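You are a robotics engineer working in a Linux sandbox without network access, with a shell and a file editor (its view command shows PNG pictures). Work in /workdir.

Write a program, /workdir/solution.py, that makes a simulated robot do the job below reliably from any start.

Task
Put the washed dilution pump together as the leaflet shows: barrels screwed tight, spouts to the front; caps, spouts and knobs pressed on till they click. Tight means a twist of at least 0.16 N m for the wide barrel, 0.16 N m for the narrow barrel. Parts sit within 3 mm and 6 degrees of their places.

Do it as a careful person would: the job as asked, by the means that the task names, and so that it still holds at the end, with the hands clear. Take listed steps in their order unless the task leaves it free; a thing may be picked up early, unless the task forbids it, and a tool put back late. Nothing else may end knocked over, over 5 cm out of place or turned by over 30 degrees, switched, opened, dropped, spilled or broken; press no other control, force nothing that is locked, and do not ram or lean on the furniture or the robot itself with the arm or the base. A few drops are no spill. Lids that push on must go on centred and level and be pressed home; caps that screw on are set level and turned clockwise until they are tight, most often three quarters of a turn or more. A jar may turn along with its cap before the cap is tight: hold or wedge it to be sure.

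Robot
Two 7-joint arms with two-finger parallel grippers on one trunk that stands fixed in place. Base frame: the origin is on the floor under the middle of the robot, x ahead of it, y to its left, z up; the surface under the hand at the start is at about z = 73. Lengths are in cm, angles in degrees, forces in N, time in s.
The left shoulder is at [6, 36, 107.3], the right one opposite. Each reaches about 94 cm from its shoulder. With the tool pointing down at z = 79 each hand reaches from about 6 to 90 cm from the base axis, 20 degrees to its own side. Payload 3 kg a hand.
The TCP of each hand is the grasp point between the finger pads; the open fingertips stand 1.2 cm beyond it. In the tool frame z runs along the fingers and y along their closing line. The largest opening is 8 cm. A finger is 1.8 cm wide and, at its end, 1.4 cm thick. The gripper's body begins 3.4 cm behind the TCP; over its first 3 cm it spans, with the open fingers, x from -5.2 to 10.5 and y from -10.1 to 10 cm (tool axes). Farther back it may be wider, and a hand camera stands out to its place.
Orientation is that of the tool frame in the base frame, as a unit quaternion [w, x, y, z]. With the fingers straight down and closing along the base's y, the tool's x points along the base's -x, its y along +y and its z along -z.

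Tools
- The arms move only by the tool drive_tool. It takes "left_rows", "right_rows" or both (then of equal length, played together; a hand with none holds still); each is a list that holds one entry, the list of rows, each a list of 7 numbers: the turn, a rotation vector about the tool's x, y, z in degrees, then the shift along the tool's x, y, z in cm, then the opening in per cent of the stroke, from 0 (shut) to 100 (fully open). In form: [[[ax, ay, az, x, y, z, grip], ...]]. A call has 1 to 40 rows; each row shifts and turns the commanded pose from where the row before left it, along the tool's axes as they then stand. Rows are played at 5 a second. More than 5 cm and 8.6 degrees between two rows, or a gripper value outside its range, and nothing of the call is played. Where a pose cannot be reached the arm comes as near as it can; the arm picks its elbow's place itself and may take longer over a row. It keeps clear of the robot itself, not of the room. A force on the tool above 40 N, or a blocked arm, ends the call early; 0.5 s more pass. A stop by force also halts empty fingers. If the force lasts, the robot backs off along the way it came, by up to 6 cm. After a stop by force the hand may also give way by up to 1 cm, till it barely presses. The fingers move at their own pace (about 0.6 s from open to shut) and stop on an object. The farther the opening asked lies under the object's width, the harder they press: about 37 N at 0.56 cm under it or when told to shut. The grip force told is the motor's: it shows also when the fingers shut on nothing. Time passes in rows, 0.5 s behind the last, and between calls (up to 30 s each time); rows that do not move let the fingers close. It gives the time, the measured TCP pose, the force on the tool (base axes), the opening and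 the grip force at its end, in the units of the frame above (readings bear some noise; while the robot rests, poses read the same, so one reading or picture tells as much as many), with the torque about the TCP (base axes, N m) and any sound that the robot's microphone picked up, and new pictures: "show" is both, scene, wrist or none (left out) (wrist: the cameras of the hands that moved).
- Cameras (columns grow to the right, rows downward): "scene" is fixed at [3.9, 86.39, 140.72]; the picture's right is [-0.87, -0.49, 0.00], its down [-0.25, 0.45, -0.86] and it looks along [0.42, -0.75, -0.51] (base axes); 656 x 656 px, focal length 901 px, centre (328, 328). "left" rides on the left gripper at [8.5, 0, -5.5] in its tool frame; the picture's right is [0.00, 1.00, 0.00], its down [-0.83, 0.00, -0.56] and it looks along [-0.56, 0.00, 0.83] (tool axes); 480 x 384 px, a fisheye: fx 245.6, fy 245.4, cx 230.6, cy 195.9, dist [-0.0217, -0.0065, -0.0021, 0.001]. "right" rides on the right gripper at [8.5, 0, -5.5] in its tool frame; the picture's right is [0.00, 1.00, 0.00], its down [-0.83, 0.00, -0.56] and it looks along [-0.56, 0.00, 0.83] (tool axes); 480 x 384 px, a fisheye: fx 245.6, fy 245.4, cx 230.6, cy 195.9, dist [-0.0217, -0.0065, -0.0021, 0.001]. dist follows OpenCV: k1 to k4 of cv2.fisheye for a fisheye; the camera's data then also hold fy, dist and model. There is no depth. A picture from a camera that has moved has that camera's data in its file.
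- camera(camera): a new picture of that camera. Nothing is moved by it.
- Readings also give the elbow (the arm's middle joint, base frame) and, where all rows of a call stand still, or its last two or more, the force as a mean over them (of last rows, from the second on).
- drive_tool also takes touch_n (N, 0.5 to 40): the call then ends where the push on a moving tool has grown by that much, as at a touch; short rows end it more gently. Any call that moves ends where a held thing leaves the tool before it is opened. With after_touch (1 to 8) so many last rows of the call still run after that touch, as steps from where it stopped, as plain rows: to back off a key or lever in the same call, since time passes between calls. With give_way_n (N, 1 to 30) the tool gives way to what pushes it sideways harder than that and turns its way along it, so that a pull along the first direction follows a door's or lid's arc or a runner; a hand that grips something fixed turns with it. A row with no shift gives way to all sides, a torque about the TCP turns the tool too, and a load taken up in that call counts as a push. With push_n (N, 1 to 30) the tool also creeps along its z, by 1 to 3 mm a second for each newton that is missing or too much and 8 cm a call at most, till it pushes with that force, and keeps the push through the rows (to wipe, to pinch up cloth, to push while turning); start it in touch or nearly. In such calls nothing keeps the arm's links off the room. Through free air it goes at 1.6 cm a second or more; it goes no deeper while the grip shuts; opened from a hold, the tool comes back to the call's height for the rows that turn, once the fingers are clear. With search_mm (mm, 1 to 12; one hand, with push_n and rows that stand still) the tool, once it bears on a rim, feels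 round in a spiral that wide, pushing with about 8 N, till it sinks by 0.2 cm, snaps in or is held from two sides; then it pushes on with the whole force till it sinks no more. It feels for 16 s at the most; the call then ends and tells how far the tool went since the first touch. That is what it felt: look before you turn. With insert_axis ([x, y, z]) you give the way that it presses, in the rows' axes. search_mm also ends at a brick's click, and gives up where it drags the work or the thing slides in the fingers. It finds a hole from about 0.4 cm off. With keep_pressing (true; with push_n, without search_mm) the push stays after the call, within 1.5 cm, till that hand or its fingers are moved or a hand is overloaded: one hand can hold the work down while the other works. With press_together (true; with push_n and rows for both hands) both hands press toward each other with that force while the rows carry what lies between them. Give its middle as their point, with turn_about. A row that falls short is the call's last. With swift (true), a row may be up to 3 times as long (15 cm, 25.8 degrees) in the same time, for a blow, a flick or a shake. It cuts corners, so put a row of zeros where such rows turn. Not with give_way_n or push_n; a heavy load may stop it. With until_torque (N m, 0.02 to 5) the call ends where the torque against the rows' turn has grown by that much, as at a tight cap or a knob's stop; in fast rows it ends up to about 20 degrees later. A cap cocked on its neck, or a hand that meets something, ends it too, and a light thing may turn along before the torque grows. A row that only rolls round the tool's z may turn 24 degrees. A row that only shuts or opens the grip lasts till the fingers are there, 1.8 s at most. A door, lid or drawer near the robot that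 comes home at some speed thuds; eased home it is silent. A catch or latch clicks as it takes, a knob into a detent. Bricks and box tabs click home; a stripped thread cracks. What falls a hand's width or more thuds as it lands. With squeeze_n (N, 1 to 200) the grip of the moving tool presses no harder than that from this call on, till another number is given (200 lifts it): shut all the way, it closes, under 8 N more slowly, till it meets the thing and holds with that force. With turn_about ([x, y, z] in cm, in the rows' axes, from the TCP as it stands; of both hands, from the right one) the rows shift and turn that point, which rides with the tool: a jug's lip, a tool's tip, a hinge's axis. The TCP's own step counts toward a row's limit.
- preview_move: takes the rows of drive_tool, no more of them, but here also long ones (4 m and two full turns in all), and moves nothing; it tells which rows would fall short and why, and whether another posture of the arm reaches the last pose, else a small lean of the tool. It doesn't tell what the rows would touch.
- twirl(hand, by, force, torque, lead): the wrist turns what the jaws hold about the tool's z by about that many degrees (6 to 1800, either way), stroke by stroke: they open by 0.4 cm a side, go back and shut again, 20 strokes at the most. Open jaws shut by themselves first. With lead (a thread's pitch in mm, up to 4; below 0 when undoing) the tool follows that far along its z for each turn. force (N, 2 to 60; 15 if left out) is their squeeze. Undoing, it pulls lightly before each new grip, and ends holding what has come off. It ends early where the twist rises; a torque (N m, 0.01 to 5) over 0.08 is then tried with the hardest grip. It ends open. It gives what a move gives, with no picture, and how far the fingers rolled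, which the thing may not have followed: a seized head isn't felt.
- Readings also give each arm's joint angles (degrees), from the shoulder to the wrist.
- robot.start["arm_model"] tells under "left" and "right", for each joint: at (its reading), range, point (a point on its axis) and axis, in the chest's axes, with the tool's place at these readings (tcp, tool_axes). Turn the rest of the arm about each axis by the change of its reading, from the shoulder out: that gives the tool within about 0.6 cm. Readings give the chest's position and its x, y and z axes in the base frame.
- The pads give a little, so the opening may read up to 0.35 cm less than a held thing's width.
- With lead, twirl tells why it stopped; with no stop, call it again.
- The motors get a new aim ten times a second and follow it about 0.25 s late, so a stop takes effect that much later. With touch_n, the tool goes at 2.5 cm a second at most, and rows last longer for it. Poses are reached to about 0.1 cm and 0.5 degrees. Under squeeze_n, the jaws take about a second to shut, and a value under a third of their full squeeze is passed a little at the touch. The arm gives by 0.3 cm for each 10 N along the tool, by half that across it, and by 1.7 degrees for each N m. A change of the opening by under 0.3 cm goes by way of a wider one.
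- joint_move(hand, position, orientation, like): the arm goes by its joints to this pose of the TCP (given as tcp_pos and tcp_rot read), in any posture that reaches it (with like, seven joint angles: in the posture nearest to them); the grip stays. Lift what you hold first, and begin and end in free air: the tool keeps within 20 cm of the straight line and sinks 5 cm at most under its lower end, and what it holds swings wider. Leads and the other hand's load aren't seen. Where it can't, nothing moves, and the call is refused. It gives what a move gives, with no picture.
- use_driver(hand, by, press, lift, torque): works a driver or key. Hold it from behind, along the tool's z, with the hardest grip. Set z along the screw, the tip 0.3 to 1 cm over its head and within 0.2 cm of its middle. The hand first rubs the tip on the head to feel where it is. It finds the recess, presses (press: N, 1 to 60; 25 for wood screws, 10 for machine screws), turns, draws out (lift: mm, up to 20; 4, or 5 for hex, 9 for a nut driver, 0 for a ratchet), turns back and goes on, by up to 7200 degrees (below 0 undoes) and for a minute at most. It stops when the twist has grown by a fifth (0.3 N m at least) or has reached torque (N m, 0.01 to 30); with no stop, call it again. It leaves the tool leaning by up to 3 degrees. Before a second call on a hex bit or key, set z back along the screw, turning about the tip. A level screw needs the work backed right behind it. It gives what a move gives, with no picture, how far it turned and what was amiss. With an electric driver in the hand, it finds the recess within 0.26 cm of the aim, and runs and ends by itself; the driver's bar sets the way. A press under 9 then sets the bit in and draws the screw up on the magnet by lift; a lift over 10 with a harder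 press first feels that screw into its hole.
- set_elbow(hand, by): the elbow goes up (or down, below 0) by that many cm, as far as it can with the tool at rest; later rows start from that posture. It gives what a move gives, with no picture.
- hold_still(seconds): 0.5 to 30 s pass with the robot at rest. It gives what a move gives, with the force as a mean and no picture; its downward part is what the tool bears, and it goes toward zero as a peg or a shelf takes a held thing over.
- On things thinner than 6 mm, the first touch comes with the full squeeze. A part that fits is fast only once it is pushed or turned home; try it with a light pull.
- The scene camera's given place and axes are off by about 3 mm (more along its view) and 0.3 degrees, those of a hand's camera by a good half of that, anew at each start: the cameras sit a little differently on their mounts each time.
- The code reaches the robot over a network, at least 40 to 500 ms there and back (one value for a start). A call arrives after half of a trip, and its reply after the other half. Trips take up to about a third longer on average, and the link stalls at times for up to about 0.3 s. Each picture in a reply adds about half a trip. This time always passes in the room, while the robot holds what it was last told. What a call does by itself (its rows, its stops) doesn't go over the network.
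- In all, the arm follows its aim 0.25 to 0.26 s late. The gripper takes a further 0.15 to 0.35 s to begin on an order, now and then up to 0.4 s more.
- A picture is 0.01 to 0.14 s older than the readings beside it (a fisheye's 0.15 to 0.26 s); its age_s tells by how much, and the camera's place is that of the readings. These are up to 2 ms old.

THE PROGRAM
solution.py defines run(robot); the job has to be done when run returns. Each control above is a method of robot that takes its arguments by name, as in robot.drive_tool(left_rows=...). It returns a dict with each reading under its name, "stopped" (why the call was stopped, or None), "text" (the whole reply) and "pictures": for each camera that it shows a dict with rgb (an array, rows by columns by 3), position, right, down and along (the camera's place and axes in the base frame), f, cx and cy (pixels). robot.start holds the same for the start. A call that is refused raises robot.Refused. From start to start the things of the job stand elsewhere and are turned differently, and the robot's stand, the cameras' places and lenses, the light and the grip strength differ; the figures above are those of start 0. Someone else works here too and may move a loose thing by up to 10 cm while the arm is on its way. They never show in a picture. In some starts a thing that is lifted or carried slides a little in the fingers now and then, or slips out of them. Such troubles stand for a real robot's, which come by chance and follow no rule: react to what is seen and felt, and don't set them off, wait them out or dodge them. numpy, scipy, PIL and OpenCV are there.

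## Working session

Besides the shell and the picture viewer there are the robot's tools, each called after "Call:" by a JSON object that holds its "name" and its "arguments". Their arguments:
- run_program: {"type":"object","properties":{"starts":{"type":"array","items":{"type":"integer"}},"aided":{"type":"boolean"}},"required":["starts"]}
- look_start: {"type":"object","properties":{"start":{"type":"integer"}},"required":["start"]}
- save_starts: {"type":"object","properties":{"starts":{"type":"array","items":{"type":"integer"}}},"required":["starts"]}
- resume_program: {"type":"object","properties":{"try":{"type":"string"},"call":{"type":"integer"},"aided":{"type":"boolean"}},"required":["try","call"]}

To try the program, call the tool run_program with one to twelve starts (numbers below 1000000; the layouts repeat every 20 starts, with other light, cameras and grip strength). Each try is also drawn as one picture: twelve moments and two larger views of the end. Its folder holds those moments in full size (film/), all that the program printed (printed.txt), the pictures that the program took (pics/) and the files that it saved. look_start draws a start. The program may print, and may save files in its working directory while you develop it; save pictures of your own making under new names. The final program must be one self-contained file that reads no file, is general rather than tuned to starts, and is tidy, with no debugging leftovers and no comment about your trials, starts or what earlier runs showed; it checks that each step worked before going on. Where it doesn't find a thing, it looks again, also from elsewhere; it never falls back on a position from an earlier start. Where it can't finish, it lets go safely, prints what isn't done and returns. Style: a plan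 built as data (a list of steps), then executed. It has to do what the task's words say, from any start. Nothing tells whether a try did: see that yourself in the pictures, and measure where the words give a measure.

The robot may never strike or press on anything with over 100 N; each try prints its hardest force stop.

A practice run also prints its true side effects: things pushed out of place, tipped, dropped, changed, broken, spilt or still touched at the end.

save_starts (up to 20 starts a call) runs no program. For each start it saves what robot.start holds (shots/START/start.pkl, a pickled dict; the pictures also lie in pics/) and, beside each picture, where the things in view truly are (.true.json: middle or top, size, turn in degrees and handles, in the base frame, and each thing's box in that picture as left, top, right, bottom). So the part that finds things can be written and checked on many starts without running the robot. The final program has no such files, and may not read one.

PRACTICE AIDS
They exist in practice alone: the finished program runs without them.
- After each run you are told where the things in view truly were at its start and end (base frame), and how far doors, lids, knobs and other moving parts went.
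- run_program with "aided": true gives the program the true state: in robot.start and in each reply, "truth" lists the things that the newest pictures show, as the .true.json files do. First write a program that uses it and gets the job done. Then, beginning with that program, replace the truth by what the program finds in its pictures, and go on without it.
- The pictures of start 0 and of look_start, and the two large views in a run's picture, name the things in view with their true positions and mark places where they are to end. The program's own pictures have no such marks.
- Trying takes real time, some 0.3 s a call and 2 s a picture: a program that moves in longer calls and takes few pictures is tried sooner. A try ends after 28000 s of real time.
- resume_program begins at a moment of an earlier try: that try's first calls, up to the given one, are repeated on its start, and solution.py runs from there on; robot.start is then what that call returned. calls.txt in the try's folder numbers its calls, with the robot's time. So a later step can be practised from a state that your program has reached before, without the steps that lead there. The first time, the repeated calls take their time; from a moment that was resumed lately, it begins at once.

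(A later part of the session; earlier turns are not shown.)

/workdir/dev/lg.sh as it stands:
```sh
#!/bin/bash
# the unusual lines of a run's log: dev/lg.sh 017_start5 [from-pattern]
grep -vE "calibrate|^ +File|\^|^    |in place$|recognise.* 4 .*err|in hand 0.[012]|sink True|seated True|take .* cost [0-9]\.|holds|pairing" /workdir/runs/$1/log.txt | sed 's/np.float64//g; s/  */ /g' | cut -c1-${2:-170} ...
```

Call:
{"name": "run_program", "arguments": {"starts": [120,126,129,133], "aided": true}}

```text
start 120: the program ran to its end; ended at 1862 s after 564 calls; force stops 0; side effects: none; picture: runs/020_start120/film.png
truly, at the start (base frame, cm): large valve ball middle [28.8, 16.4, 73.9], turned -174.0 degrees; blue valve cage middle [41.3, 9.0, 74.3], turned 38.0 degrees; wide plunger middle [34.2, 4.6, 77.7], turned -109.0 degrees; small valve ball middle [65.4, -14.4, 74.4], turned 41.0 degrees; orange valve cage middle [77.5, 8.5, 74.3], turned -55.0 degrees; narrow plunger middle [67.7, -18.0, 78.5], turned 176.0 degrees; handle bar middle [71.7, -24.3, 75.2], turned 176.0 degrees; wide barrel middle [59.5, 14.8, 78.0], turned -106.0 degrees; blue barrel cap middle [70.0, 16.5, 73.6], turned -97.0 degrees; spout middle [60.0, 26.3, 77.2], turned 180.0 degrees; red knob middle [55.2, 41.9, 73.9], turned 101.0 degrees; narrow barrel middle [76.2, -18.6, 78.0], turned 176.0 degrees; orange barrel cap middle [69.8, 1.2, 74.4], turned 45.0 degrees; spout middle [77.8, -10.1, 77.2], turned 176.0 degrees; red knob middle [69.0, -5.1, 74.7], turned 109.0 degrees; white spray button middle [51.2, -35.5, 83.9], slid to -0.0 (shut 0.0, open 0.5)
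truly, at the end (base frame, cm): large valve ball middle [28.8, 16.4, 73.9], turned -174.0 degrees; blue valve cage middle [41.3, 9.0, 74.3], turned 38.0 degrees; wide plunger middle [56.4, -2.0, 83.9], turned -92.0 degrees; small valve ball middle [65.4, -14.4, 74.4], turned 41.0 degrees; orange valve cage middle [77.5, 8.5, 74.3], turned -55.0 degrees; narrow plunger middle [55.5, -11.0, 83.9], turned -22.0 degrees; handle bar middle [71.7, -24.3, 75.2], turned 176.0 degrees; wide barrel middle [56.4, -2.0, 82.3], turned 30.0 degrees; blue barrel cap middle [56.4, -2.0, 86.4], turned 96.0 degrees; spout middle [49.1, -1.3, 80.1], turned -96.0 degrees; red knob middle [55.2, 41.9, 73.9], turned 101.0 degrees; narrow barrel middle [55.5, -11.0, 82.3], turned -51.0 degrees; orange barrel cap middle [55.5, -11.0, 86.4], turned -168.0 degrees; spout middle [48.2, -10.3, 80.1], turned -95.0 degrees; red knob middle [69.0, -5.1, 74.7], turned 109.0 degrees; blue spray button middle [52.0, 45.0, 83.7], slid to -0.0 (shut 0.0, open 0.5)
truly, parts that move: white spray button slides from 0 (shut) to 5 (open) mm: -0 at the start, -0 to -0 on the way, -0 at the end; blue spray button slides from 0 (shut) to 5 (open) mm: -0 at the start, -0 to -0 on the way, -0 at the end; flip lid of the solution bottle turns from 0 (shut) to 150 (open) degrees: -0 at the start, -0 to -0 on the way, -0 at the end; green spray button slides from 0 (shut) to 5 (open) mm: -0 at the start, -0 to -0 on the way, -0 at the end; dip tube of the white head turns from -32 (shut) to 32 (open) degrees: -0.1 at the start, -0.1 to -0.1 on the way, -0.1 at the end; purple spray button slides from 0 (shut) to 5 (open) mm: -0 at the start, -0 to -0 on the way, -0 at the end

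start 126: the program ran to its end; ended at 1809 s after 529 calls; force stops 0; side effects: none; picture: runs/020_start126/film.png
truly, at the start (base frame, cm): large valve ball middle [55.0, 18.9, 74.7], turned -160.0 degrees; blue valve cage middle [46.2, 22.1, 75.1], turned 160.0 degrees; wide plunger middle [59.7, 27.2, 78.5], turned 139.0 degrees; small valve ball middle [78.6, 6.5, 73.6], turned 50.0 degrees; orange valve cage middle [74.4, -23.3, 75.1], turned -15.0 degrees; narrow plunger middle [68.5, -27.6, 78.5], turned 178.0 degrees; handle bar middle [72.9, -33.7, 75.2], turned 178.0 degrees; wide barrel middle [59.7, 1.4, 78.0], turned -168.0 degrees; blue barrel cap middle [45.8, -0.1, 74.2], turned -68.0 degrees; spout middle [59.3, 16.8, 77.2], turned -178.0 degrees; red knob middle [67.2, 1.5, 73.9], turned -28.0 degrees; narrow barrel middle [77.0, -27.8, 78.0], turned 178.0 degrees; orange barrel cap middle [80.1, 0.3, 73.6], turned 46.0 degrees; spout middle [78.3, -19.2, 77.2], turned 178.0 degrees; red knob middle [73.0, -1.0, 73.9], turned -138.0 degrees; blue spray button middle [52.0, 35.0, 83.7], slid to -0.0 (shut 0.0, open 0.5)
truly, at the end (base frame, cm): large valve ball middle [55.0, 18.9, 74.7], turned -160.0 degrees; blue valve cage middle [46.2, 22.1, 75.1], turned 160.0 degrees; wide plunger middle [54.6, -12.4, 83.9], turned -158.0 degrees; orange valve cage middle [74.4, -23.3, 75.1], turned -15.0 degrees; narrow plunger middle [54.7, -21.5, 83.9], turned 84.0 degrees; handle bar middle [72.9, -33.6, 75.2], turned 179.0 degrees; wide barrel middle [54.6, -12.4, 82.3], turned 7.0 degrees; blue barrel cap middle [54.6, -12.4, 86.4], turned -155.0 degrees; spout middle [47.2, -12.4, 80.1], turned -92.0 degrees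; red knob middle [67.2, 1.5, 73.9], turned -28.0 degrees; narrow barrel middle [54.7, -21.4, 82.3], turned -147.0 degrees; orange barrel cap middle [54.7, -21.4, 86.4], turned -95.0 degrees; spout middle [47.3, -21.5, 80.1], turned -89.0 degrees; red knob middle [73.0, -1.0, 73.9], turned -138.0 degrees; white spray button middle [51.2, -45.5, 83.9], slid to -0.0 (shut 0.0, open 0.5); white spray head middle [51.2, -45.5, 80.7], turned 70.0 degrees
truly, parts that move: blue spray button slides from 0 (shut) to 5 (open) mm: -0 at the start, -0 to -0 on the way, -0 at the end; white spray button slides from 0 (shut) to 5 (open) mm: -0 at the start, -0 to -0 on the way, -0 at the end; flip lid of the solution bottle turns from 0 (shut) to 150 (open) degrees: -0 at the start, -0 to -0 on the way, -0 at the end; green spray button slides from 0 (shut) to 5 (open) mm: -0 at the start, -0 to -0 on the way, -0 at the end; dip tube of the white head turns from -32 (shut) to 32 (open) degrees: -0.1 at the start, -0.1 to -0.1 on the way, -0.1 at the end

start 129: the program ran to its end; ended at 2722 s after 803 calls; force stops 2, the hardest at 40 N; side effects: none; picture: runs/020_start129/film.png
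truly, at the start (base frame, cm): large valve ball middle [52.1, 9.3, 74.7], turned 67.0 degrees; blue valve cage middle [54.6, 28.9, 75.1], turned 64.0 degrees; wide plunger middle [63.7, 35.4, 78.5], turned 1.0 degrees; small valve ball middle [63.7, -17.3, 74.4], turned 116.0 degrees; orange valve cage middle [66.2, 2.8, 75.1], turned -34.0 degrees; narrow plunger middle [67.5, -17.9, 78.5], turned 179.0 degrees; handle bar middle [71.9, -24.0, 75.2], turned 179.0 degrees; wide barrel middle [60.7, 13.8, 78.0], turned -73.0 degrees; blue barrel cap middle [79.0, 11.6, 73.6], turned 125.0 degrees; spout middle [60.0, 26.3, 77.2], turned 180.0 degrees; red knob middle [63.8, 30.5, 74.7], turned 177.0 degrees; narrow barrel middle [76.0, -18.0, 78.0], turned 179.0 degrees; orange barrel cap middle [71.9, -10.9, 74.4], turned 3.0 degrees; spout middle [77.2, -9.5, 77.2], turned 179.0 degrees; red knob middle [39.7, 0.3, 73.9], turned -47.0 degrees; white spray button middle [51.2, -35.5, 83.9], slid to -0.0 (shut 0.0, open 0.5)
truly, at the end (base frame, cm): large valve ball middle [52.1, 9.3, 74.7], turned 67.0 degrees; blue valve cage middle [54.6, 28.9, 75.1], turned 64.0 degrees; wide plunger middle [54.7, -2.6, 83.9], turned -132.0 degrees; small valve ball middle [63.7, -17.3, 74.4], turned 116.0 degrees; orange valve cage middle [66.3, 4.3, 74.0], turned -15.0 degrees; narrow plunger middle [54.6, -11.6, 83.9], turned 64.0 degrees; handle bar middle [71.9, -24.0, 75.2], turned 179.0 degrees; wide barrel middle [54.7, -2.6, 82.3], turned -1.0 degrees; blue barrel cap middle [54.7, -2.6, 86.4], turned -91.0 degrees; spout middle [47.4, -2.5, 80.1], turned -89.0 degrees; red knob middle [63.8, 30.5, 74.7], turned 177.0 degrees; narrow barrel middle [54.6, -11.6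, 82.3], turned 26.0 degrees; orange barrel cap middle [54.6, -11.6, 86.4], turned 148.0 degrees; spout middle [42.5, -2.8, 73.5], turned 100.0 degrees; red knob middle [39.7, 0.3, 73.9], turned -47.0 degrees; white spray button middle [51.2, -35.5, 83.9], slid to -0.0 (shut 0.0, open 0.5)
truly, parts that move: white spray button slides from 0 (shut) to 5 (open) mm: -0 at the start, -0 to -0 on the way, -0 at the end; blue spray button slides from 0 (shut) to 5 (open) mm: -0 at the start, -0 to -0 on the way, -0 at the end; flip lid of the solution bottle turns from 0 (shut) to 150 (open) degrees: -0 at the start, -0 to -0 on the way, -0 at the end; green spray button slides from 0 (shut) to 5 (open) mm: -0 at the start, -0 to -0 on the way, -0 at the end; dip tube of the white head turns from -32 (shut) to 32 (open) degrees: -0.1 at the start, -0.1 to -0.1 on the way, -0.1 at the end

start 133: the program ran to its end; ended at 1507 s after 470 calls; force stops 0; side effects: none; picture: runs/020_start133/film.png
truly, at the start (base frame, cm): large valve ball middle [44.6, 32.1, 73.9], turned 150.0 degrees; blue valve cage middle [63.7, 32.0, 75.1], turned -45.0 degrees; wide plunger middle [54.8, 4.7, 78.5], turned 20.0 degrees; small valve ball middle [67.8, 0.3, 73.6], turned 114.0 degrees; orange valve cage middle [85.7, 1.0, 74.3], turned 70.0 degrees; narrow plunger middle [72.8, -24.7, 78.5], turned -177.0 degrees; handle bar middle [77.6, -30.5, 75.2], turned -177.0 degrees; wide barrel middle [63.3, 9.8, 78.0], turned 57.0 degrees; blue barrel cap middle [81.4, 9.4, 73.6], turned 113.0 degrees; spout middle [65.0, 21.3, 77.2], turned 180.0 degrees; red knob middle [56.8, 20.5, 74.7], turned -81.0 degrees; narrow barrel middle [81.3, -24.3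, 78.0], turned -177.0 degrees; orange barrel cap middle [76.9, -16.5, 74.4], turned 178.0 degrees; spout middle [81.9, -15.7, 77.2], turned -177.0 degrees; red knob middle [70.3, -5.9, 74.7], turned -171.0 degrees; white spray button middle [56.2, -40.5, 83.9], slid to -0.0 (shut 0.0, open 0.5)
truly, at the end (base frame, cm): large valve ball middle [44.6, 32.1, 73.9], turned 150.0 degrees; blue valve cage middle [63.7, 32.0, 75.1], turned -45.0 degrees; wide plunger middle [59.6, -7.5, 83.9], turned 180.0 degrees; small valve ball middle [67.8, 0.3, 73.6], turned 114.0 degrees; orange valve cage middle [85.7, 1.0, 74.3], turned 70.0 degrees; narrow plunger middle [59.6, -16.5, 83.9], turned -111.0 degrees; handle bar middle [77.6, -30.5, 75.2], turned -177.0 degrees; wide barrel middle [59.6, -7.5, 82.3], turned 148.0 degrees; blue barrel cap middle [59.6, -7.5, 86.4], turned -21.0 degrees; spout middle [52.2, -7.5, 80.1], turned -90.0 degrees; red knob middle [56.8, 20.5, 74.7], turned -81.0 degrees; narrow barrel middle [59.6, -16.5, 82.3], turned -35.0 degrees; orange barrel cap middle [59.6, -16.5, 86.4], turned -57.0 degrees; spout middle [52.2, -16.5, 80.1], turned -90.0 degrees; red knob middle [70.3, -5.9, 74.7], turned -171.0 degrees; white spray button middle [56.2, -40.5, 83.9], slid to -0.0 (shut 0.0, open 0.5)
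truly, parts that move: white spray button slides from 0 (shut) to 5 (open) mm: -0 at the start, -0 to -0 on the way, -0 at the end; blue spray button slides from 0 (shut) to 5 (open) mm: -0 at the start, -0 to -0 on the way, -0 at the end; green spray button slides from 0 (shut) to 5 (open) mm: -0 at the start, -0 to -0 on the way, -0 at the end; flip lid of the solution bottle turns from 0 (shut) to 150 (open) degrees: -0 at the start, -0 to -0 on the way, -0 at the end; purple spray button slides from 0 (shut) to 5 (open) mm: -0 at the start, -0 to -0 on the way, -0 at the end; dip tube of the white head turns from -32 (shut) to 32 (open) degrees: -0.1 at the start, -0.1 to -0.1 on the way, -0.1 at the end
```

```bash
cd /workdir; for s in 120 126; do echo == $s; dev/lg.sh 020_start$s 150 | grep -vE "recognise.*err.*0\.[5-9][0-9]?\)$"; done
```

```text
== 120
[7 t23] survey 35s base [52.91 -7.01 73.01] 0.1 9136 large ball 29,16; small ball 65,-14; blue cage 41,9; orange cage 78,9; wide barrel 59,15; narrow 
[22 t95] direct first
[36 t129] the wide barrel slipped from the fingers
[55 t263] wide barrel IN PLACE
[73 t311] TUMBLED narrow barrel
[75 t316] the narrow barrel slipped from the fingers
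[81 t330] recognise narrow barrel 18 3.3s [(26, 'right'), (27, 'right'), (28, 'right')] ('at [ 39.08 -24.41 74.68] err [-0.02 -0.01 -0.02] tilt 93/93'
[104 t474] narrow barrel IN PLACE
[108 t482] recognise wide plunger 13 1.7s [(33, 'right'), (34, 'right')] ('at [34.17 4.58 77.8 ] err [-0.03 -0.02 0.1 ] tilt 0/0', 0.47)
[120 t512] TUMBLED wide plunger
[122 t516] the wide plunger slipped from the fingers
[128 t532] recognise wide plunger 18 1.1s [(37, 'right'), (38, 'right'), (39, 'right')] ('at [ 37.71 -23.75 74.45] err [-0.09 0.05 0.15] tilt 103/103'
[130 t536] recognise wide plunger 18 1.2s [(38, 'right'), (39, 'right'), (40, 'right')] ('at [ 37.75 -23.75 74.49] err [-0.05 0.05 0.19] tilt 103/103'
[144 t589] base 0.03->0.03 False [0. 0. 0.] [(43, 'right')]
[144 t589] seated False [(43, 'right')] -0.14 at [54.59 -2.48 85.4 ] err [-1.81 -0.48 1.5 ] tilt 0/0
[146 t593] base 0.08->0.08 False [0. 0. 0.] [(44, 'right')]
[146 t593] seated False [(44, 'right')] -0.04 at [54.59 -2.48 85.4 ] err [-1.81 -0.48 1.5 ] tilt 0/0
[148 t598] base 0.09->0.09 False [0. 0. 0.] [(45, 'right')]
[148 t598] wide plunger IN PLACE
[152 t605] recognise narrow plunger 13 1.8s [(46, 'right'), (47, 'right')] ('at [ 67.67 -17.92 78.56] err [-0.03 0.08 0.06] tilt 0/0', 0.48)
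[164 t638] TUMBLED narrow plunger
[166 t643] the narrow plunger slipped from the fingers
[172 t658] recognise narrow plunger 18 9.0s [(50, 'right'), (51, 'right'), (52, 'right')] ('at [ 39.24 -23.13 73.88] err [-0.06 0.07 0.08] tilt 97/96'
[174 t675] recognise narrow plunger 18 9.0s [(51, 'right'), (52, 'right'), (53, 'right')] ('at [ 39.24 -23.12 73.95] err [-0.06 0.08 0.15] tilt 96/96'
[183 t707] base 0.00->0.00 False [0. 0. 0.] [(55, 'right')]
[190 t722] base 0.10->0.10 False [0. 0. 0.] [(56, 'right'), (57, 'right'), (58, 'right')]
[194 t738] base 0.00->0.00 False [0. 0. 0.] [(59, 'right')]
[205 t767] base 0.00->0.00 False [0. 0. 0.] [(63, 'right')]
[213 t782] the narrow plunger would not go in
[215 t789] SLID [(67, 'right')] [-0.21 -0.01 0.53] [ 0. -6.8 0.1] 0.70 at [ 39.21 -23.15 76.26] err [-0.09 0.15 -0.04] tilt 89/87
[220 t798] left it
[224 t807] recognise narrow plunger 13 1.1s [(69, 'right'), (70, 'right')] ('at [ 39.26 -23.04 74.01] err [-0.04 0.06 0.21] tilt 97/96', 0.49)
[233 t833] base 0.00->0.00 False [0. 0. 0.] [(72, 'right')]
[244 t862] base 0.00->0.00 False [0. 0. 0.] [(76, 'right')]
[255 t892] base 0.00->0.00 False [0. 0. 0.] [(80, 'right')]
[263 t909] the narrow plunger would not go in
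[268 t922] left it
[272 t931] recognise narrow plunger 13 1.1s [(85, 'right'), (86, 'right')] ('at [ 39.31 -23.05 74. ] err [-0.09 0.05 0.2 ] tilt 96/96', 0.47)
[281 t956] base 0.00->0.00 False [0. 0. 0.] [(88, 'right')]
[293 t986] base 0.00->0.00 False [0. 0. 0.] [(92, 'right')]
[304 t1016] base 0.00->0.00 False [0. 0. 0.] [(96, 'right')]
[311 t1030] the narrow plunger would not go in
[316 t1043] left it
[329 t1077] SLID [(104, 'right')] [ 0.1 -0.01 0.11] [ 0. -4.8 0.2] 0.49 at [ 55.34 -10.92 94.12] err [ 0.34 -0.12 0.12] tilt 5/5
[331 t1080] base 0.04->0.04 False [0. 0. 0.] [(105, 'right')]
[342 t1109] base 0.04->0.04 False [0. 0. 0.] [(109, 'right')]
[350 t1128] the narrow plunger slipped from the fingers
[356 t1143] recognise narrow plunger 18 1.7s [(112, 'right'), (113, 'right'), (114, 'right')] ('at [41.8 -4.28 73.82] err [ 0. -0.08 0.02] tilt 97/96'
[356 t1143] choose 3s relay
[372 t1191] PASSED to left pitch 0 opening 0.89
[381 t1221] narrow plunger IN PLACE
[386 t1231] take left cost 11.2 tilt 44 yaw -92 pitch 45 w 5.4 [69.99 16.58 74.7 ]
[391 t1246] crossing 4.4s
[398 t1268] TUMBLED blue cap
[400 t1273] the blue cap slipped from the fingers
[406 t1290] recognise blue cap 18 2.8s [(124, 'left'), (125, 'left'), (126, 'left')] ('at [ 40.27 -12.23 73.74] err [-0.03 0.07 0.14] tilt 178/180', 0
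[409 t1300] recognise blue cap 18 3.2s [(125, 'left'), (126, 'left'), (127, 'right')] ('at [ 40.26 -12.26 73.67] err [-0.04 0.04 0.07] tilt 178/180', 
[409 t1300] choose 6s relay
[424 t1351] PASSED to left pitch 45 opening 5.47
[434 t1381] blue cap IN PLACE
[440 t1392] no tumble
[455 t1427] base 0.32->0.32 True [0. 0. 0.] [(138, 'left')]
[460 t1441] orange cap IN PLACE
[466 t1451] recognise spout 13 3.9s [(140, 'left'), (141, 'left')] ('at [60.04 26.27 77.14] err [ 0.04 -0.03 -0.06] tilt 3/4', 0.49)
[476 t1493] TUMBLED spout
[478 t1498] the spout slipped from the fingers
[482 t1505] recognise spout 18 14.8s [(144, 'left'), (145, 'left')] ('at [68.26 15.36 73.73] err [ 0.16 -0.04 0.23] tilt 91/90', 0.47)
[484 t1525] recognise spout 18 21.3s [(144, 'left'), (145, 'left'), (146, 'left')] ('at [68.21 15.34 73.62] err [ 0.11 -0.06 0.12] tilt 90/90', 0.46)
[486 t1550] recognise spout 18 21.3s [(145, 'left'), (146, 'left'), (147, 'left')] ('at [68.17 15.34 73.58] err [ 0.07 -0.06 0.08] tilt 88/90', 0.43)
[486 t1550] choose 2s relay
[486 t1550] take left cost 13.2 tilt 6 yaw -154 pitch 90 w 1.46 [68.97 13.55 74.64]
[501 t1618] PASSED to right pitch 15 opening 0.5
[511 t1644] spout IN PLACE
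[528 t1689] TUMBLED spout
[530 t1693] the spout slipped from the fingers
[536 t1728] recognise spout 18 36.7s [(157, 'right'), (158, 'right'), (159, 'right')] ('at [ 41.09 -22.7 73.68] err [-0.11 -0.1 0.18] tilt 94/90', 0.5
[539 t1762] recognise spout 18 30.9s [(158, 'right'), (159, 'right'), (160, 'right')] ('at [ 41.07 -22.69 73.63] err [-0.13 -0.09 0.13] tilt 93/90', 0
[539 t1762] choose 2s relay
[539 t1762] take right cost 12.6 tilt 5 yaw 73 pitch 90 w 1.46 [ 39.23 -23.38 74.56]
[554 t1834] PASSED to left pitch 22 opening 0.54
[562 t1858] spout IN PLACE
[564 t1861] cpu 388 MB 478
== 126
[7 t23] survey 33s base [ 52.98 -17.03 73. ] 0.0 10075 large ball 55,19; small ball 79,6; blue cage 46,22; orange cage 75,-23; wide barrel 60,1; narro
[22 t94] relay first
[37 t132] TUMBLED wide barrel
[40 t138] the wide barrel slipped from the fingers
[46 t152] choose 2s relay
[61 t193] PASSED to right pitch 0 opening 4.84
[72 t317] wide barrel IN PLACE
[84 t350] the narrow barrel slipped from the fingers
[90 t367] recognise narrow barrel 18 7.7s [(28, 'right'), (29, 'right'), (30, 'right')] ('at [ 70.33 -30.3 75.66] err [ 0.03 -0. 0.16] tilt 93/93', 0.
[90 t367] choose 3s relay
[90 t367] take right cost 14.8 tilt 19 yaw 182 pitch 105 w 3.6 [ 74.12 -29.72 76.33]
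[99 t399] SLID [(32, 'right')] [0.11 0.03 0.3 ] [-0.1 7.4 -0.1] 0.75 at [43.76 -3.36 89.33] err [-0.24 -0.16 -0.27] tilt 98/90
[108 t421] PASSED to left pitch 0 opening 2.84
[121 t550] base 0.57->0.66 True [ 0.13 0.05 -0. ] [(36, 'left')]
[121 t550] narrow barrel IN PLACE
[137 t589] TUMBLED wide plunger
[139 t593] the wide plunger slipped from the fingers
[145 t608] recognise wide plunger 18 1.6s [(41, 'left'), (42, 'left'), (43, 'left')] ('at [36.34 21.46 74.47] err [ 0.14 -0.14 0.17] tilt 104/103', 0.
[147 t614] recognise wide plunger 18 1.6s [(42, 'left'), (43, 'left'), (44, 'left')] ('at [36.34 21.49 74.48] err [ 0.14 -0.11 0.18] tilt 104/103', 0.
[147 t614] choose 6s relay
[155 t643] the wide plunger slipped from the fingers
[161 t659] recognise wide plunger 18 1.4s [(46, 'left'), (47, 'left'), (48, 'left')] ('at [39.92 12.37 74.48] err [ 0.12 -0.13 0.18] tilt 104/103', 0.
[161 t659] choose 4s relay
[175 t700] PASSED to right pitch 15 opening 0.96
[184 t727] wide plunger IN PLACE
[200 t767] TUMBLED narrow plunger
[202 t771] the narrow plunger slipped from the fingers
[208 t791] recognise narrow plunger 18 3.7s [(58, 'right'), (59, 'right'), (60, 'right')] ('at [ 35.03 -24.74 73.98] err [0.03 0.06 0.18] tilt 97/96',
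[210 t798] recognise narrow plunger 18 1.4s [(59, 'right'), (60, 'right'), (61, 'right')] ('at [ 35.03 -24.71 73.94] err [0.03 0.09 0.14] tilt 96/96',
[218 t824] base 0.00->0.00 False [0. 0. 0.] [(63, 'right')]
[227 t847] base 0.00->0.00 False [0. 0. 0.] [(67, 'right')]
[236 t871] base 0.00->0.00 False [0. 0. 0.] [(71, 'right')]
[243 t885] the narrow plunger would not go in
[245 t891] SLID [(75, 'right')] [ 0.08 -0.03 0.26] [ 0.2 -1. -0.3] 0.62 at [ 35.11 -24.9 76.55] err [ 0.01 0.1 -0.05] tilt 95/95
[250 t900] left it
[263 t939] base 0.00->0.00 False [0. 0. 0.] [(80, 'right')]
[272 t962] base 0.00->0.00 False [0. 0. 0.] [(84, 'right')]
[281 t986] base 0.00->0.00 False [0. 0. 0.] [(88, 'right')]
[288 t1000] the narrow plunger would not go in
[290 t1006] SLID [(92, 'right')] [-0.01 -0. 0.45] [ 0. -6.7 -0.1] 0.69 at [ 35.43 -24.78 76.3 ] err [-0.07 0.02 -0.1 ] tilt 90/90
[295 t1016] left it
[307 t1050] base 0.00->0.00 False [0. 0. 0.] [(97, 'right')]
[317 t1072] the narrow plunger slipped from the fingers
[324 t1089] recognise narrow plunger 18 5.6s [(101, 'right'), (102, 'right'), (103, 'right')] ('at [ 43.48 -12.89 74.57] err [ 0.18 -0.09 0.07] tilt 8
[327 t1106] recognise narrow plunger 18 1.6s [(102, 'right'), (103, 'right'), (104, 'left')] ('at [ 43.49 -12.87 74.55] err [ 0.19 -0.07 0.05] tilt 87
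[327 t1106] choose 4s relay
[342 t1146] PASSED to right pitch 0 opening 0.91
[346 t1154] SLID [(108, 'right')] [-0.2 -0.01 -0.24] [-0. -8.5 -0. ] 0.46 at [ 54.86 -21.33 94.51] err [ 0.06 -0.03 0.41] tilt 9/4
[353 t1178] narrow plunger IN PLACE
[373 t1224] TUMBLED blue cap
[375 t1228] the blue cap slipped from the fingers
[397 t1292] blue cap IN PLACE
[401 t1300] no tumble
[420 t1347] orange cap IN PLACE
[436 t1396] TUMBLED spout
[438 t1400] the spout slipped from the fingers
[442 t1408] recognise spout 18 18.8s [(133, 'left'), (134, 'left')] ('at [33.59 -5. 73.69] err [ 0.09 -0.1 0.19] tilt 92/90', 0.49)
[444 t1431] recognise spout 18 25.9s [(133, 'left'), (134, 'left'), (135, 'left')] ('at [33.59 -4.99 73.69] err [ 0.09 -0.09 0.19] tilt 91/90', 0.48)
[447 t1467] recognise spout 18 22.2s [(134, 'left'), (135, 'left'), (136, 'right')] ('at [33.61 -4.99 73.69] err [ 0.11 -0.09 0.19] tilt 90/90', 0.49)
[447 t1467] choose 1s relay
[447 t1467] take right cost 12.0 tilt 6 yaw 169 pitch 90 w 1.46 [35.15 -6.2 74.62]
[463 t1533] PASSED to left pitch 22 opening 0.55
[473 t1571] spout IN PLACE
[490 t1616] TUMBLED spout
[492 t1620] the spout slipped from the fingers
[496 t1630] recognise spout 18 22.4s [(146, 'right'), (147, 'right')] ('at [ 42.96 -37.72 73.58] err [-0.04 -0.02 0.08] tilt 88/90', 0.48)
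[498 t1658] recognise spout 18 34.4s [(146, 'right'), (147, 'right'), (148, 'right')] ('at [ 43. -37.75 73.73] err [-0. -0.05 0.23] tilt 93/90', 0.49)
[500 t1693] choose 1s relay
[500 t1693] take right cost 17.7 tilt 6 yaw 29 pitch 90 w 1.46 [ 41.59 -36.42 74.65]
[506 t1737] crossing 3.2s
[518 t1773] PASSED to left pitch 22 opening 0.57
[527 t1805] spout IN PLACE
[529 t1809] cpu 408 MB 468
```

```bash
cd /workdir; for s in 129 133; do echo == $s; dev/lg.sh 020_start$s 135 | grep -vE "recognise.*err \[ *-?0\.[01][0-9]? +-?0\.[01][0-9]? +-?0\.[012][0-9]? *\]|TUMBLED|base 0.00|left it"; done
```

```text
== 129
[7 t22] survey 35s base [52.9 -6.96 72.95] 0.0 8339 large ball 52,9; small ball 64,-17; blue cage 55,29; orange cage 66,3; wide barrel 
[22 t93] direct first
[36 t126] the wide barrel slipped from the fingers
[58 t258] wide barrel IN PLACE
[77 t305] the narrow barrel slipped from the fingers
[83 t318] recognise narrow barrel 18 6.6s [(27, 'right'), (28, 'right'), (29, 'right')] ('at [ 38.12 -24.05 74.7 ] err [ 0.02 0.15 -0. 
[85 t328] recognise narrow barrel 18 1.3s [(28, 'right'), (29, 'right'), (30, 'right')] ('at [ 38.11 -24.08 74.7 ] err [ 0.01 0.12 -0. 
[97 t363] sink False [ 0.01 -0.01 -2.13] tilt 60 
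[103 t384] sink False [-0.12 0.08 -5.83] tilt 60 
[109 t418] sink False [-0.31 0.15 -6.47] tilt 60 
[110 t422] the narrow barrel would not go in
[144 t576] narrow barrel IN PLACE
[159 t617] the wide plunger slipped from the fingers
[207 t734] the wide plunger would not go in
[216 t755] recognise wide plunger 13 1.0s [(63, 'left'), (64, 'left')] ('at [35.25 21.1 74.39] err [0.05 0. 0.09] tilt 104/103', 0.62)
[237 t810] SLID [(70, 'left')] [-0.09 -0.02 0.14] [ 0.1 -7.6 -0. ] 0.52 at [54.48 -2.61 94.27] err [0.18 0.09 0.17] tilt 8/8
[240 t814] base 0.10->0.10 False [0. 0. 0.] [(71, 'left')]
[252 t842] base 0.15->0.15 False [0. 0. 0.] [(75, 'left')]
[260 t857] the wide plunger would not go in
[286 t922] wide plunger IN PLACE
[304 t969] the narrow plunger slipped from the fingers
[310 t983] recognise narrow plunger 18 4.6s [(89, 'right'), (90, 'right'), (91, 'right')] ('at [ 38.12 -23.74 73.78] err [ 0.02 0.16 -0
[314 t993] recognise narrow plunger 18 1.3s [(90, 'right'), (91, 'right'), (92, 'right')] ('at [ 38.13 -23.75 73.9 ] err [0.03 0.15 0.1
[354 t1088] the narrow plunger would not go in
[402 t1204] the narrow plunger would not go in
[443 t1307] SLID [(134, 'right')] [ 0.31 -0.03 0.18] [ 0.2 -0.2 -0.1] 0.49 at [ 54.53 -11.5 93.85] err [ 0.03 -0. 0.15] tilt 1/0
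[453 t1324] the narrow plunger would not go in
[503 t1442] the narrow plunger would not go in
[506 t1451] the narrow plunger slipped from the fingers
[513 t1470] recognise narrow plunger 18 12.3s [(155, 'right'), (156, 'right'), (157, 'right')] ('at [40.19 -9.99 73.84] err [0.09 0.01 
[515 t1491] recognise narrow plunger 18 1.4s [(156, 'right'), (157, 'right'), (158, 'right')] ('at [40.19 -9.96 73.8 ] err [0.09 0.04 0
[515 t1491] choose 3s relay
[529 t1528] PASSED to left pitch 0 opening 0.88
[540 t1561] narrow plunger IN PLACE
[544 t1569] no tumble
[561 t1613] blue cap IN PLACE
[565 t1621] no tumble
[569 t1633] choose 4s stand
[575 t1658] crossing 3.8s
[602 t1722] orange cap IN PLACE
[619 t1772] the spout slipped from the fingers
[627 t1830] choose 4s relay
[627 t1830] take left cost 11.3 tilt 4 yaw -153 pitch 90 w 1.46 [68.54 12.35 74.46]
[644 t1899] PASSED to right pitch 15 opening 0.47
[654 t1925] spout IN PLACE
[674 t1974] the spout slipped from the fingers
[683 t2040] choose 1s relay
[683 t2040] take right cost 16.1 tilt 8 yaw -9 pitch 90 w 1.46 [ 42.12 -27.4 74.67]
[700 t2111] PASSED to left pitch 22 opening 0.56
[704 t2126] SLID [(206, 'left')] [-0.32 0.06 0.72] [-0.8 -8.6 0.2] 0.40 at [ 47.97 -11.31 83.45] err [ 0.57 -0.01 -0.65] tilt 8/1
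[710 t2150] sink False [ 0.58 -0.08 -0.56] tilt 13 
[731 t2199] the spout would not go in
[741 t2221] choose 4s none
[741 t2221] there is no room to take the spout
[745 t2243] recognise spout 13 15.2s [(213, 'left'), (214, 'left')] ('at [42.43 -2.83 73.86] err [-0.07 -0.03 0.36] tilt 94/90', 0.43)
[749 t2298] recognise spout 13 16.8s [(214, 'left'), (215, 'left'), (216, 'left')] ('at [42.5 -2.8 73.63] err [0. 0. 0.13] tilt 89/90',
[749 t2298] choose 4s none
[749 t2298] there is no room to take the spout
[754 t2332] recognise spout 13 8.6s [(217, 'left'), (218, 'left')] ('at [42.5 -2.78 73.57] err [-0. 0.02 0.07] tilt 91/90', 0.45)
[754 t2332] choose 4s none
[754 t2332] there is no room to take the spout
[758 t2352] recognise spout 13 16.2s [(219, 'left'), (220, 'left')] ('at [42.4 -2.8 73.83] err [-0.1 -0. 0.33] tilt 94/90', 0.43)
[762 t2406] choose 4s none
[762 t2406] there is no room to take the spout
[767 t2446] choose 4s none
[767 t2446] there is no room to take the spout
[775 t2520] choose 4s none
[775 t2520] there is no room to take the spout
[780 t2561] choose 3s none
[780 t2561] there is no room to take the spout
[788 t2629] choose 4s none
[788 t2629] there is no room to take the spout
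[793 t2670] choose 4s none
[793 t2670] there is no room to take the spout
[797 t2691] recognise spout 13 2.3s [(237, 'left'), (238, 'left')] ('at [42.45 -2.8 73.69] err [-0.05 -0. 0.19] tilt 94/90', 0.44)
[797 t2691] choose 4s none
[797 t2691] there is no room to take the spout
[801 t2705] choose 4s none
[801 t2705] there is no room to take the spout
[801 t2705] spout FAILED
[803 t2722] cpu 861 MB 566
== 133
[7 t22] survey 33s base [ 57.86 -12.01 73.04] 0.0 8297 large ball 45,32; small ball 68,0; blue cage 64,32; orange cage 86,1; wide barre
[22 t93] relay first
[41 t137] the wide barrel slipped from the fingers
[74 t307] wide barrel IN PLACE
[94 t352] the narrow barrel slipped from the fingers
[100 t366] recognise narrow barrel 18 1.2s [(28, 'right'), (29, 'right'), (30, 'right')] ('at [ 40.48 -23.87 74.75] err [-0.02 0.03 0.0
[124 t496] narrow barrel IN PLACE
[130 t515] recognise wide plunger 13 1.5s [(35, 'right'), (36, 'right'), (37, 'right')] ('at [54.8 4.71 78.57] err [-0. 0.01 0.07] tilt
[145 t550] the wide plunger slipped from the fingers
[154 t580] choose 4s relay
[170 t624] PASSED to right pitch 0 opening 0.89
[178 t646] sink False [-0.05 -0.03 -1.9 ] tilt 0 
[185 t664] sink False [-0.02 -0.04 -1.92] tilt 0 
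[191 t680] sink False [-0.05 -0.04 -1.94] tilt 0 
[192 t684] the wide plunger would not go in
[215 t733] wide plunger IN PLACE
[219 t739] recognise narrow plunger 13 7.1s [(56, 'right'), (57, 'right')] ('at [ 72.85 -24.7 78.61] err [0.05 0. 0.11] tilt 0/0', 0.44
[221 t753] recognise narrow plunger 13 1.5s [(56, 'right'), (57, 'right'), (58, 'right')] ('at [ 72.84 -24.71 78.55] err [ 0.04 -0.01 0
[235 t789] the narrow plunger slipped from the fingers
[241 t802] recognise narrow plunger 18 9.6s [(61, 'right'), (62, 'right'), (63, 'right')] ('at [ 40.35 -23.64 73.95] err [-0.05 0.06 0.
[241 t802] choose 3s relay
[255 t853] PASSED to left pitch 0 opening 0.91
[265 t877] narrow plunger IN PLACE
[286 t925] the blue cap slipped from the fingers
[292 t938] choose 3s relay
[309 t994] PASSED to right pitch 45 opening 5.48
[320 t1026] blue cap IN PLACE
[324 t1034] recognise orange cap 13 2.0s [(81, 'right'), (82, 'right')] ('at [ 76.87 -16.5 74.49] err [-0.03 0. 0.09] tilt 2/0', 0.8)
[324 t1034] no tumble
[335 t1057] the orange cap can't be put there as it is held
[335 t1057] crossing 2.9s
[361 t1117] orange cap IN PLACE
[379 t1164] the spout slipped from the fingers
[387 t1218] choose 1s relay
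[387 t1218] take left cost 16.3 tilt 5 yaw -63 pitch 90 w 1.46 [39.36 18.08 74.6 ]
[396 t1260] SLID [(101, 'left')] [-0.08 -0.02 -0.12] [ 0.1 4. -0.4] 0.62 at [58.03 4.84 91.18] err [ 0.03 0.14 -0.02] tilt 35/34
[407 t1286] PASSED to right pitch 22 opening 0.53
[417 t1315] spout IN PLACE
[422 t1324] recognise spout 13 2.5s [(106, 'right'), (107, 'right')] ('at [ 81.86 -15.7 77.19] err [-0.04 0. -0.01] tilt 4/5', 0.48)
[436 t1360] the spout slipped from the fingers
[444 t1420] choose 2s relay
[444 t1420] take right cost 12.0 tilt 5 yaw -70 pitch 90 w 1.46 [ 41.97 -28.85 74.59]
[459 t1482] PASSED to left pitch 15 opening 0.54
[468 t1504] spout IN PLACE
[470 t1507] cpu 325 MB 439
```

```bash
cd /workdir; wc -l src/*; cat dev/build.sh; cat dev/mk.sh; cat dev/ed.py; ls runs | tail -12
```

```text
   121 src/a_geometry.py
   264 src/b_shapes.py
   224 src/c_vision.py
   286 src/d_finding.py
   211 src/e_parts.py
   193 src/f_robot.py
   316 src/g_world.py
   321 src/h_planning.py
   430 src/i_skills.py
    70 src/j_plan.py
  2436 total
#!/bin/bash
# the self-contained program
cd /workdir; python3 - <<'P'
import glob
parts=[open(f).read().strip('\n') for f in sorted(glob.glob('src/[a-y]_*.py'))]
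open('final.py','w').write('\n\n\n'.join(parts)+'\n')
P
python3 -c "import runpy; runpy.run_path('final.py')" && wc final.py
#!/bin/bash
# development version of solution.py; $1 = extra arguments of dev_run
cat > /workdir/solution.py <<EOT
import os; os.environ['OMP_NUM_THREADS']=os.environ['OPENBLAS_NUM_THREADS']='1'
def run(robot):
    G={'__name__':'__main__'}
    exec(open('/workdir/dev/lib.py').read(),G); exec(compile(open('/workdir/dev/hooks.py').read(),'hooks','exec'),G)
    G['cv2'].setNumThreads(1); G['dev_run'](robot,$1)
EOT
rm -f /workdir/STOP
def sub(f,a,b,n=1):
    s=open(f).read(); assert a in s,(f,a); open(f,'w').write(s.replace(a,b,n))
def between(f,a,b,new):
    s=open(f).read(); i=s.index(a); j=s.index(b,i) if b else len(s); open(f,'w').write(s[:i]+new+s[j:])
a,b,c,d,e,f,g,h,i,j=['/workdir/src/'+n+'.py' for n in 'a_geometry b_shapes c_vision d_finding e_parts f_robot g_world h_planning i_skills j_plan'.split()]
019_start102
019_start105
019_start106
019_start109
019_start111
019_start112
019_start114
019_start119
020_start120
020_start126
020_start129
020_start133
```

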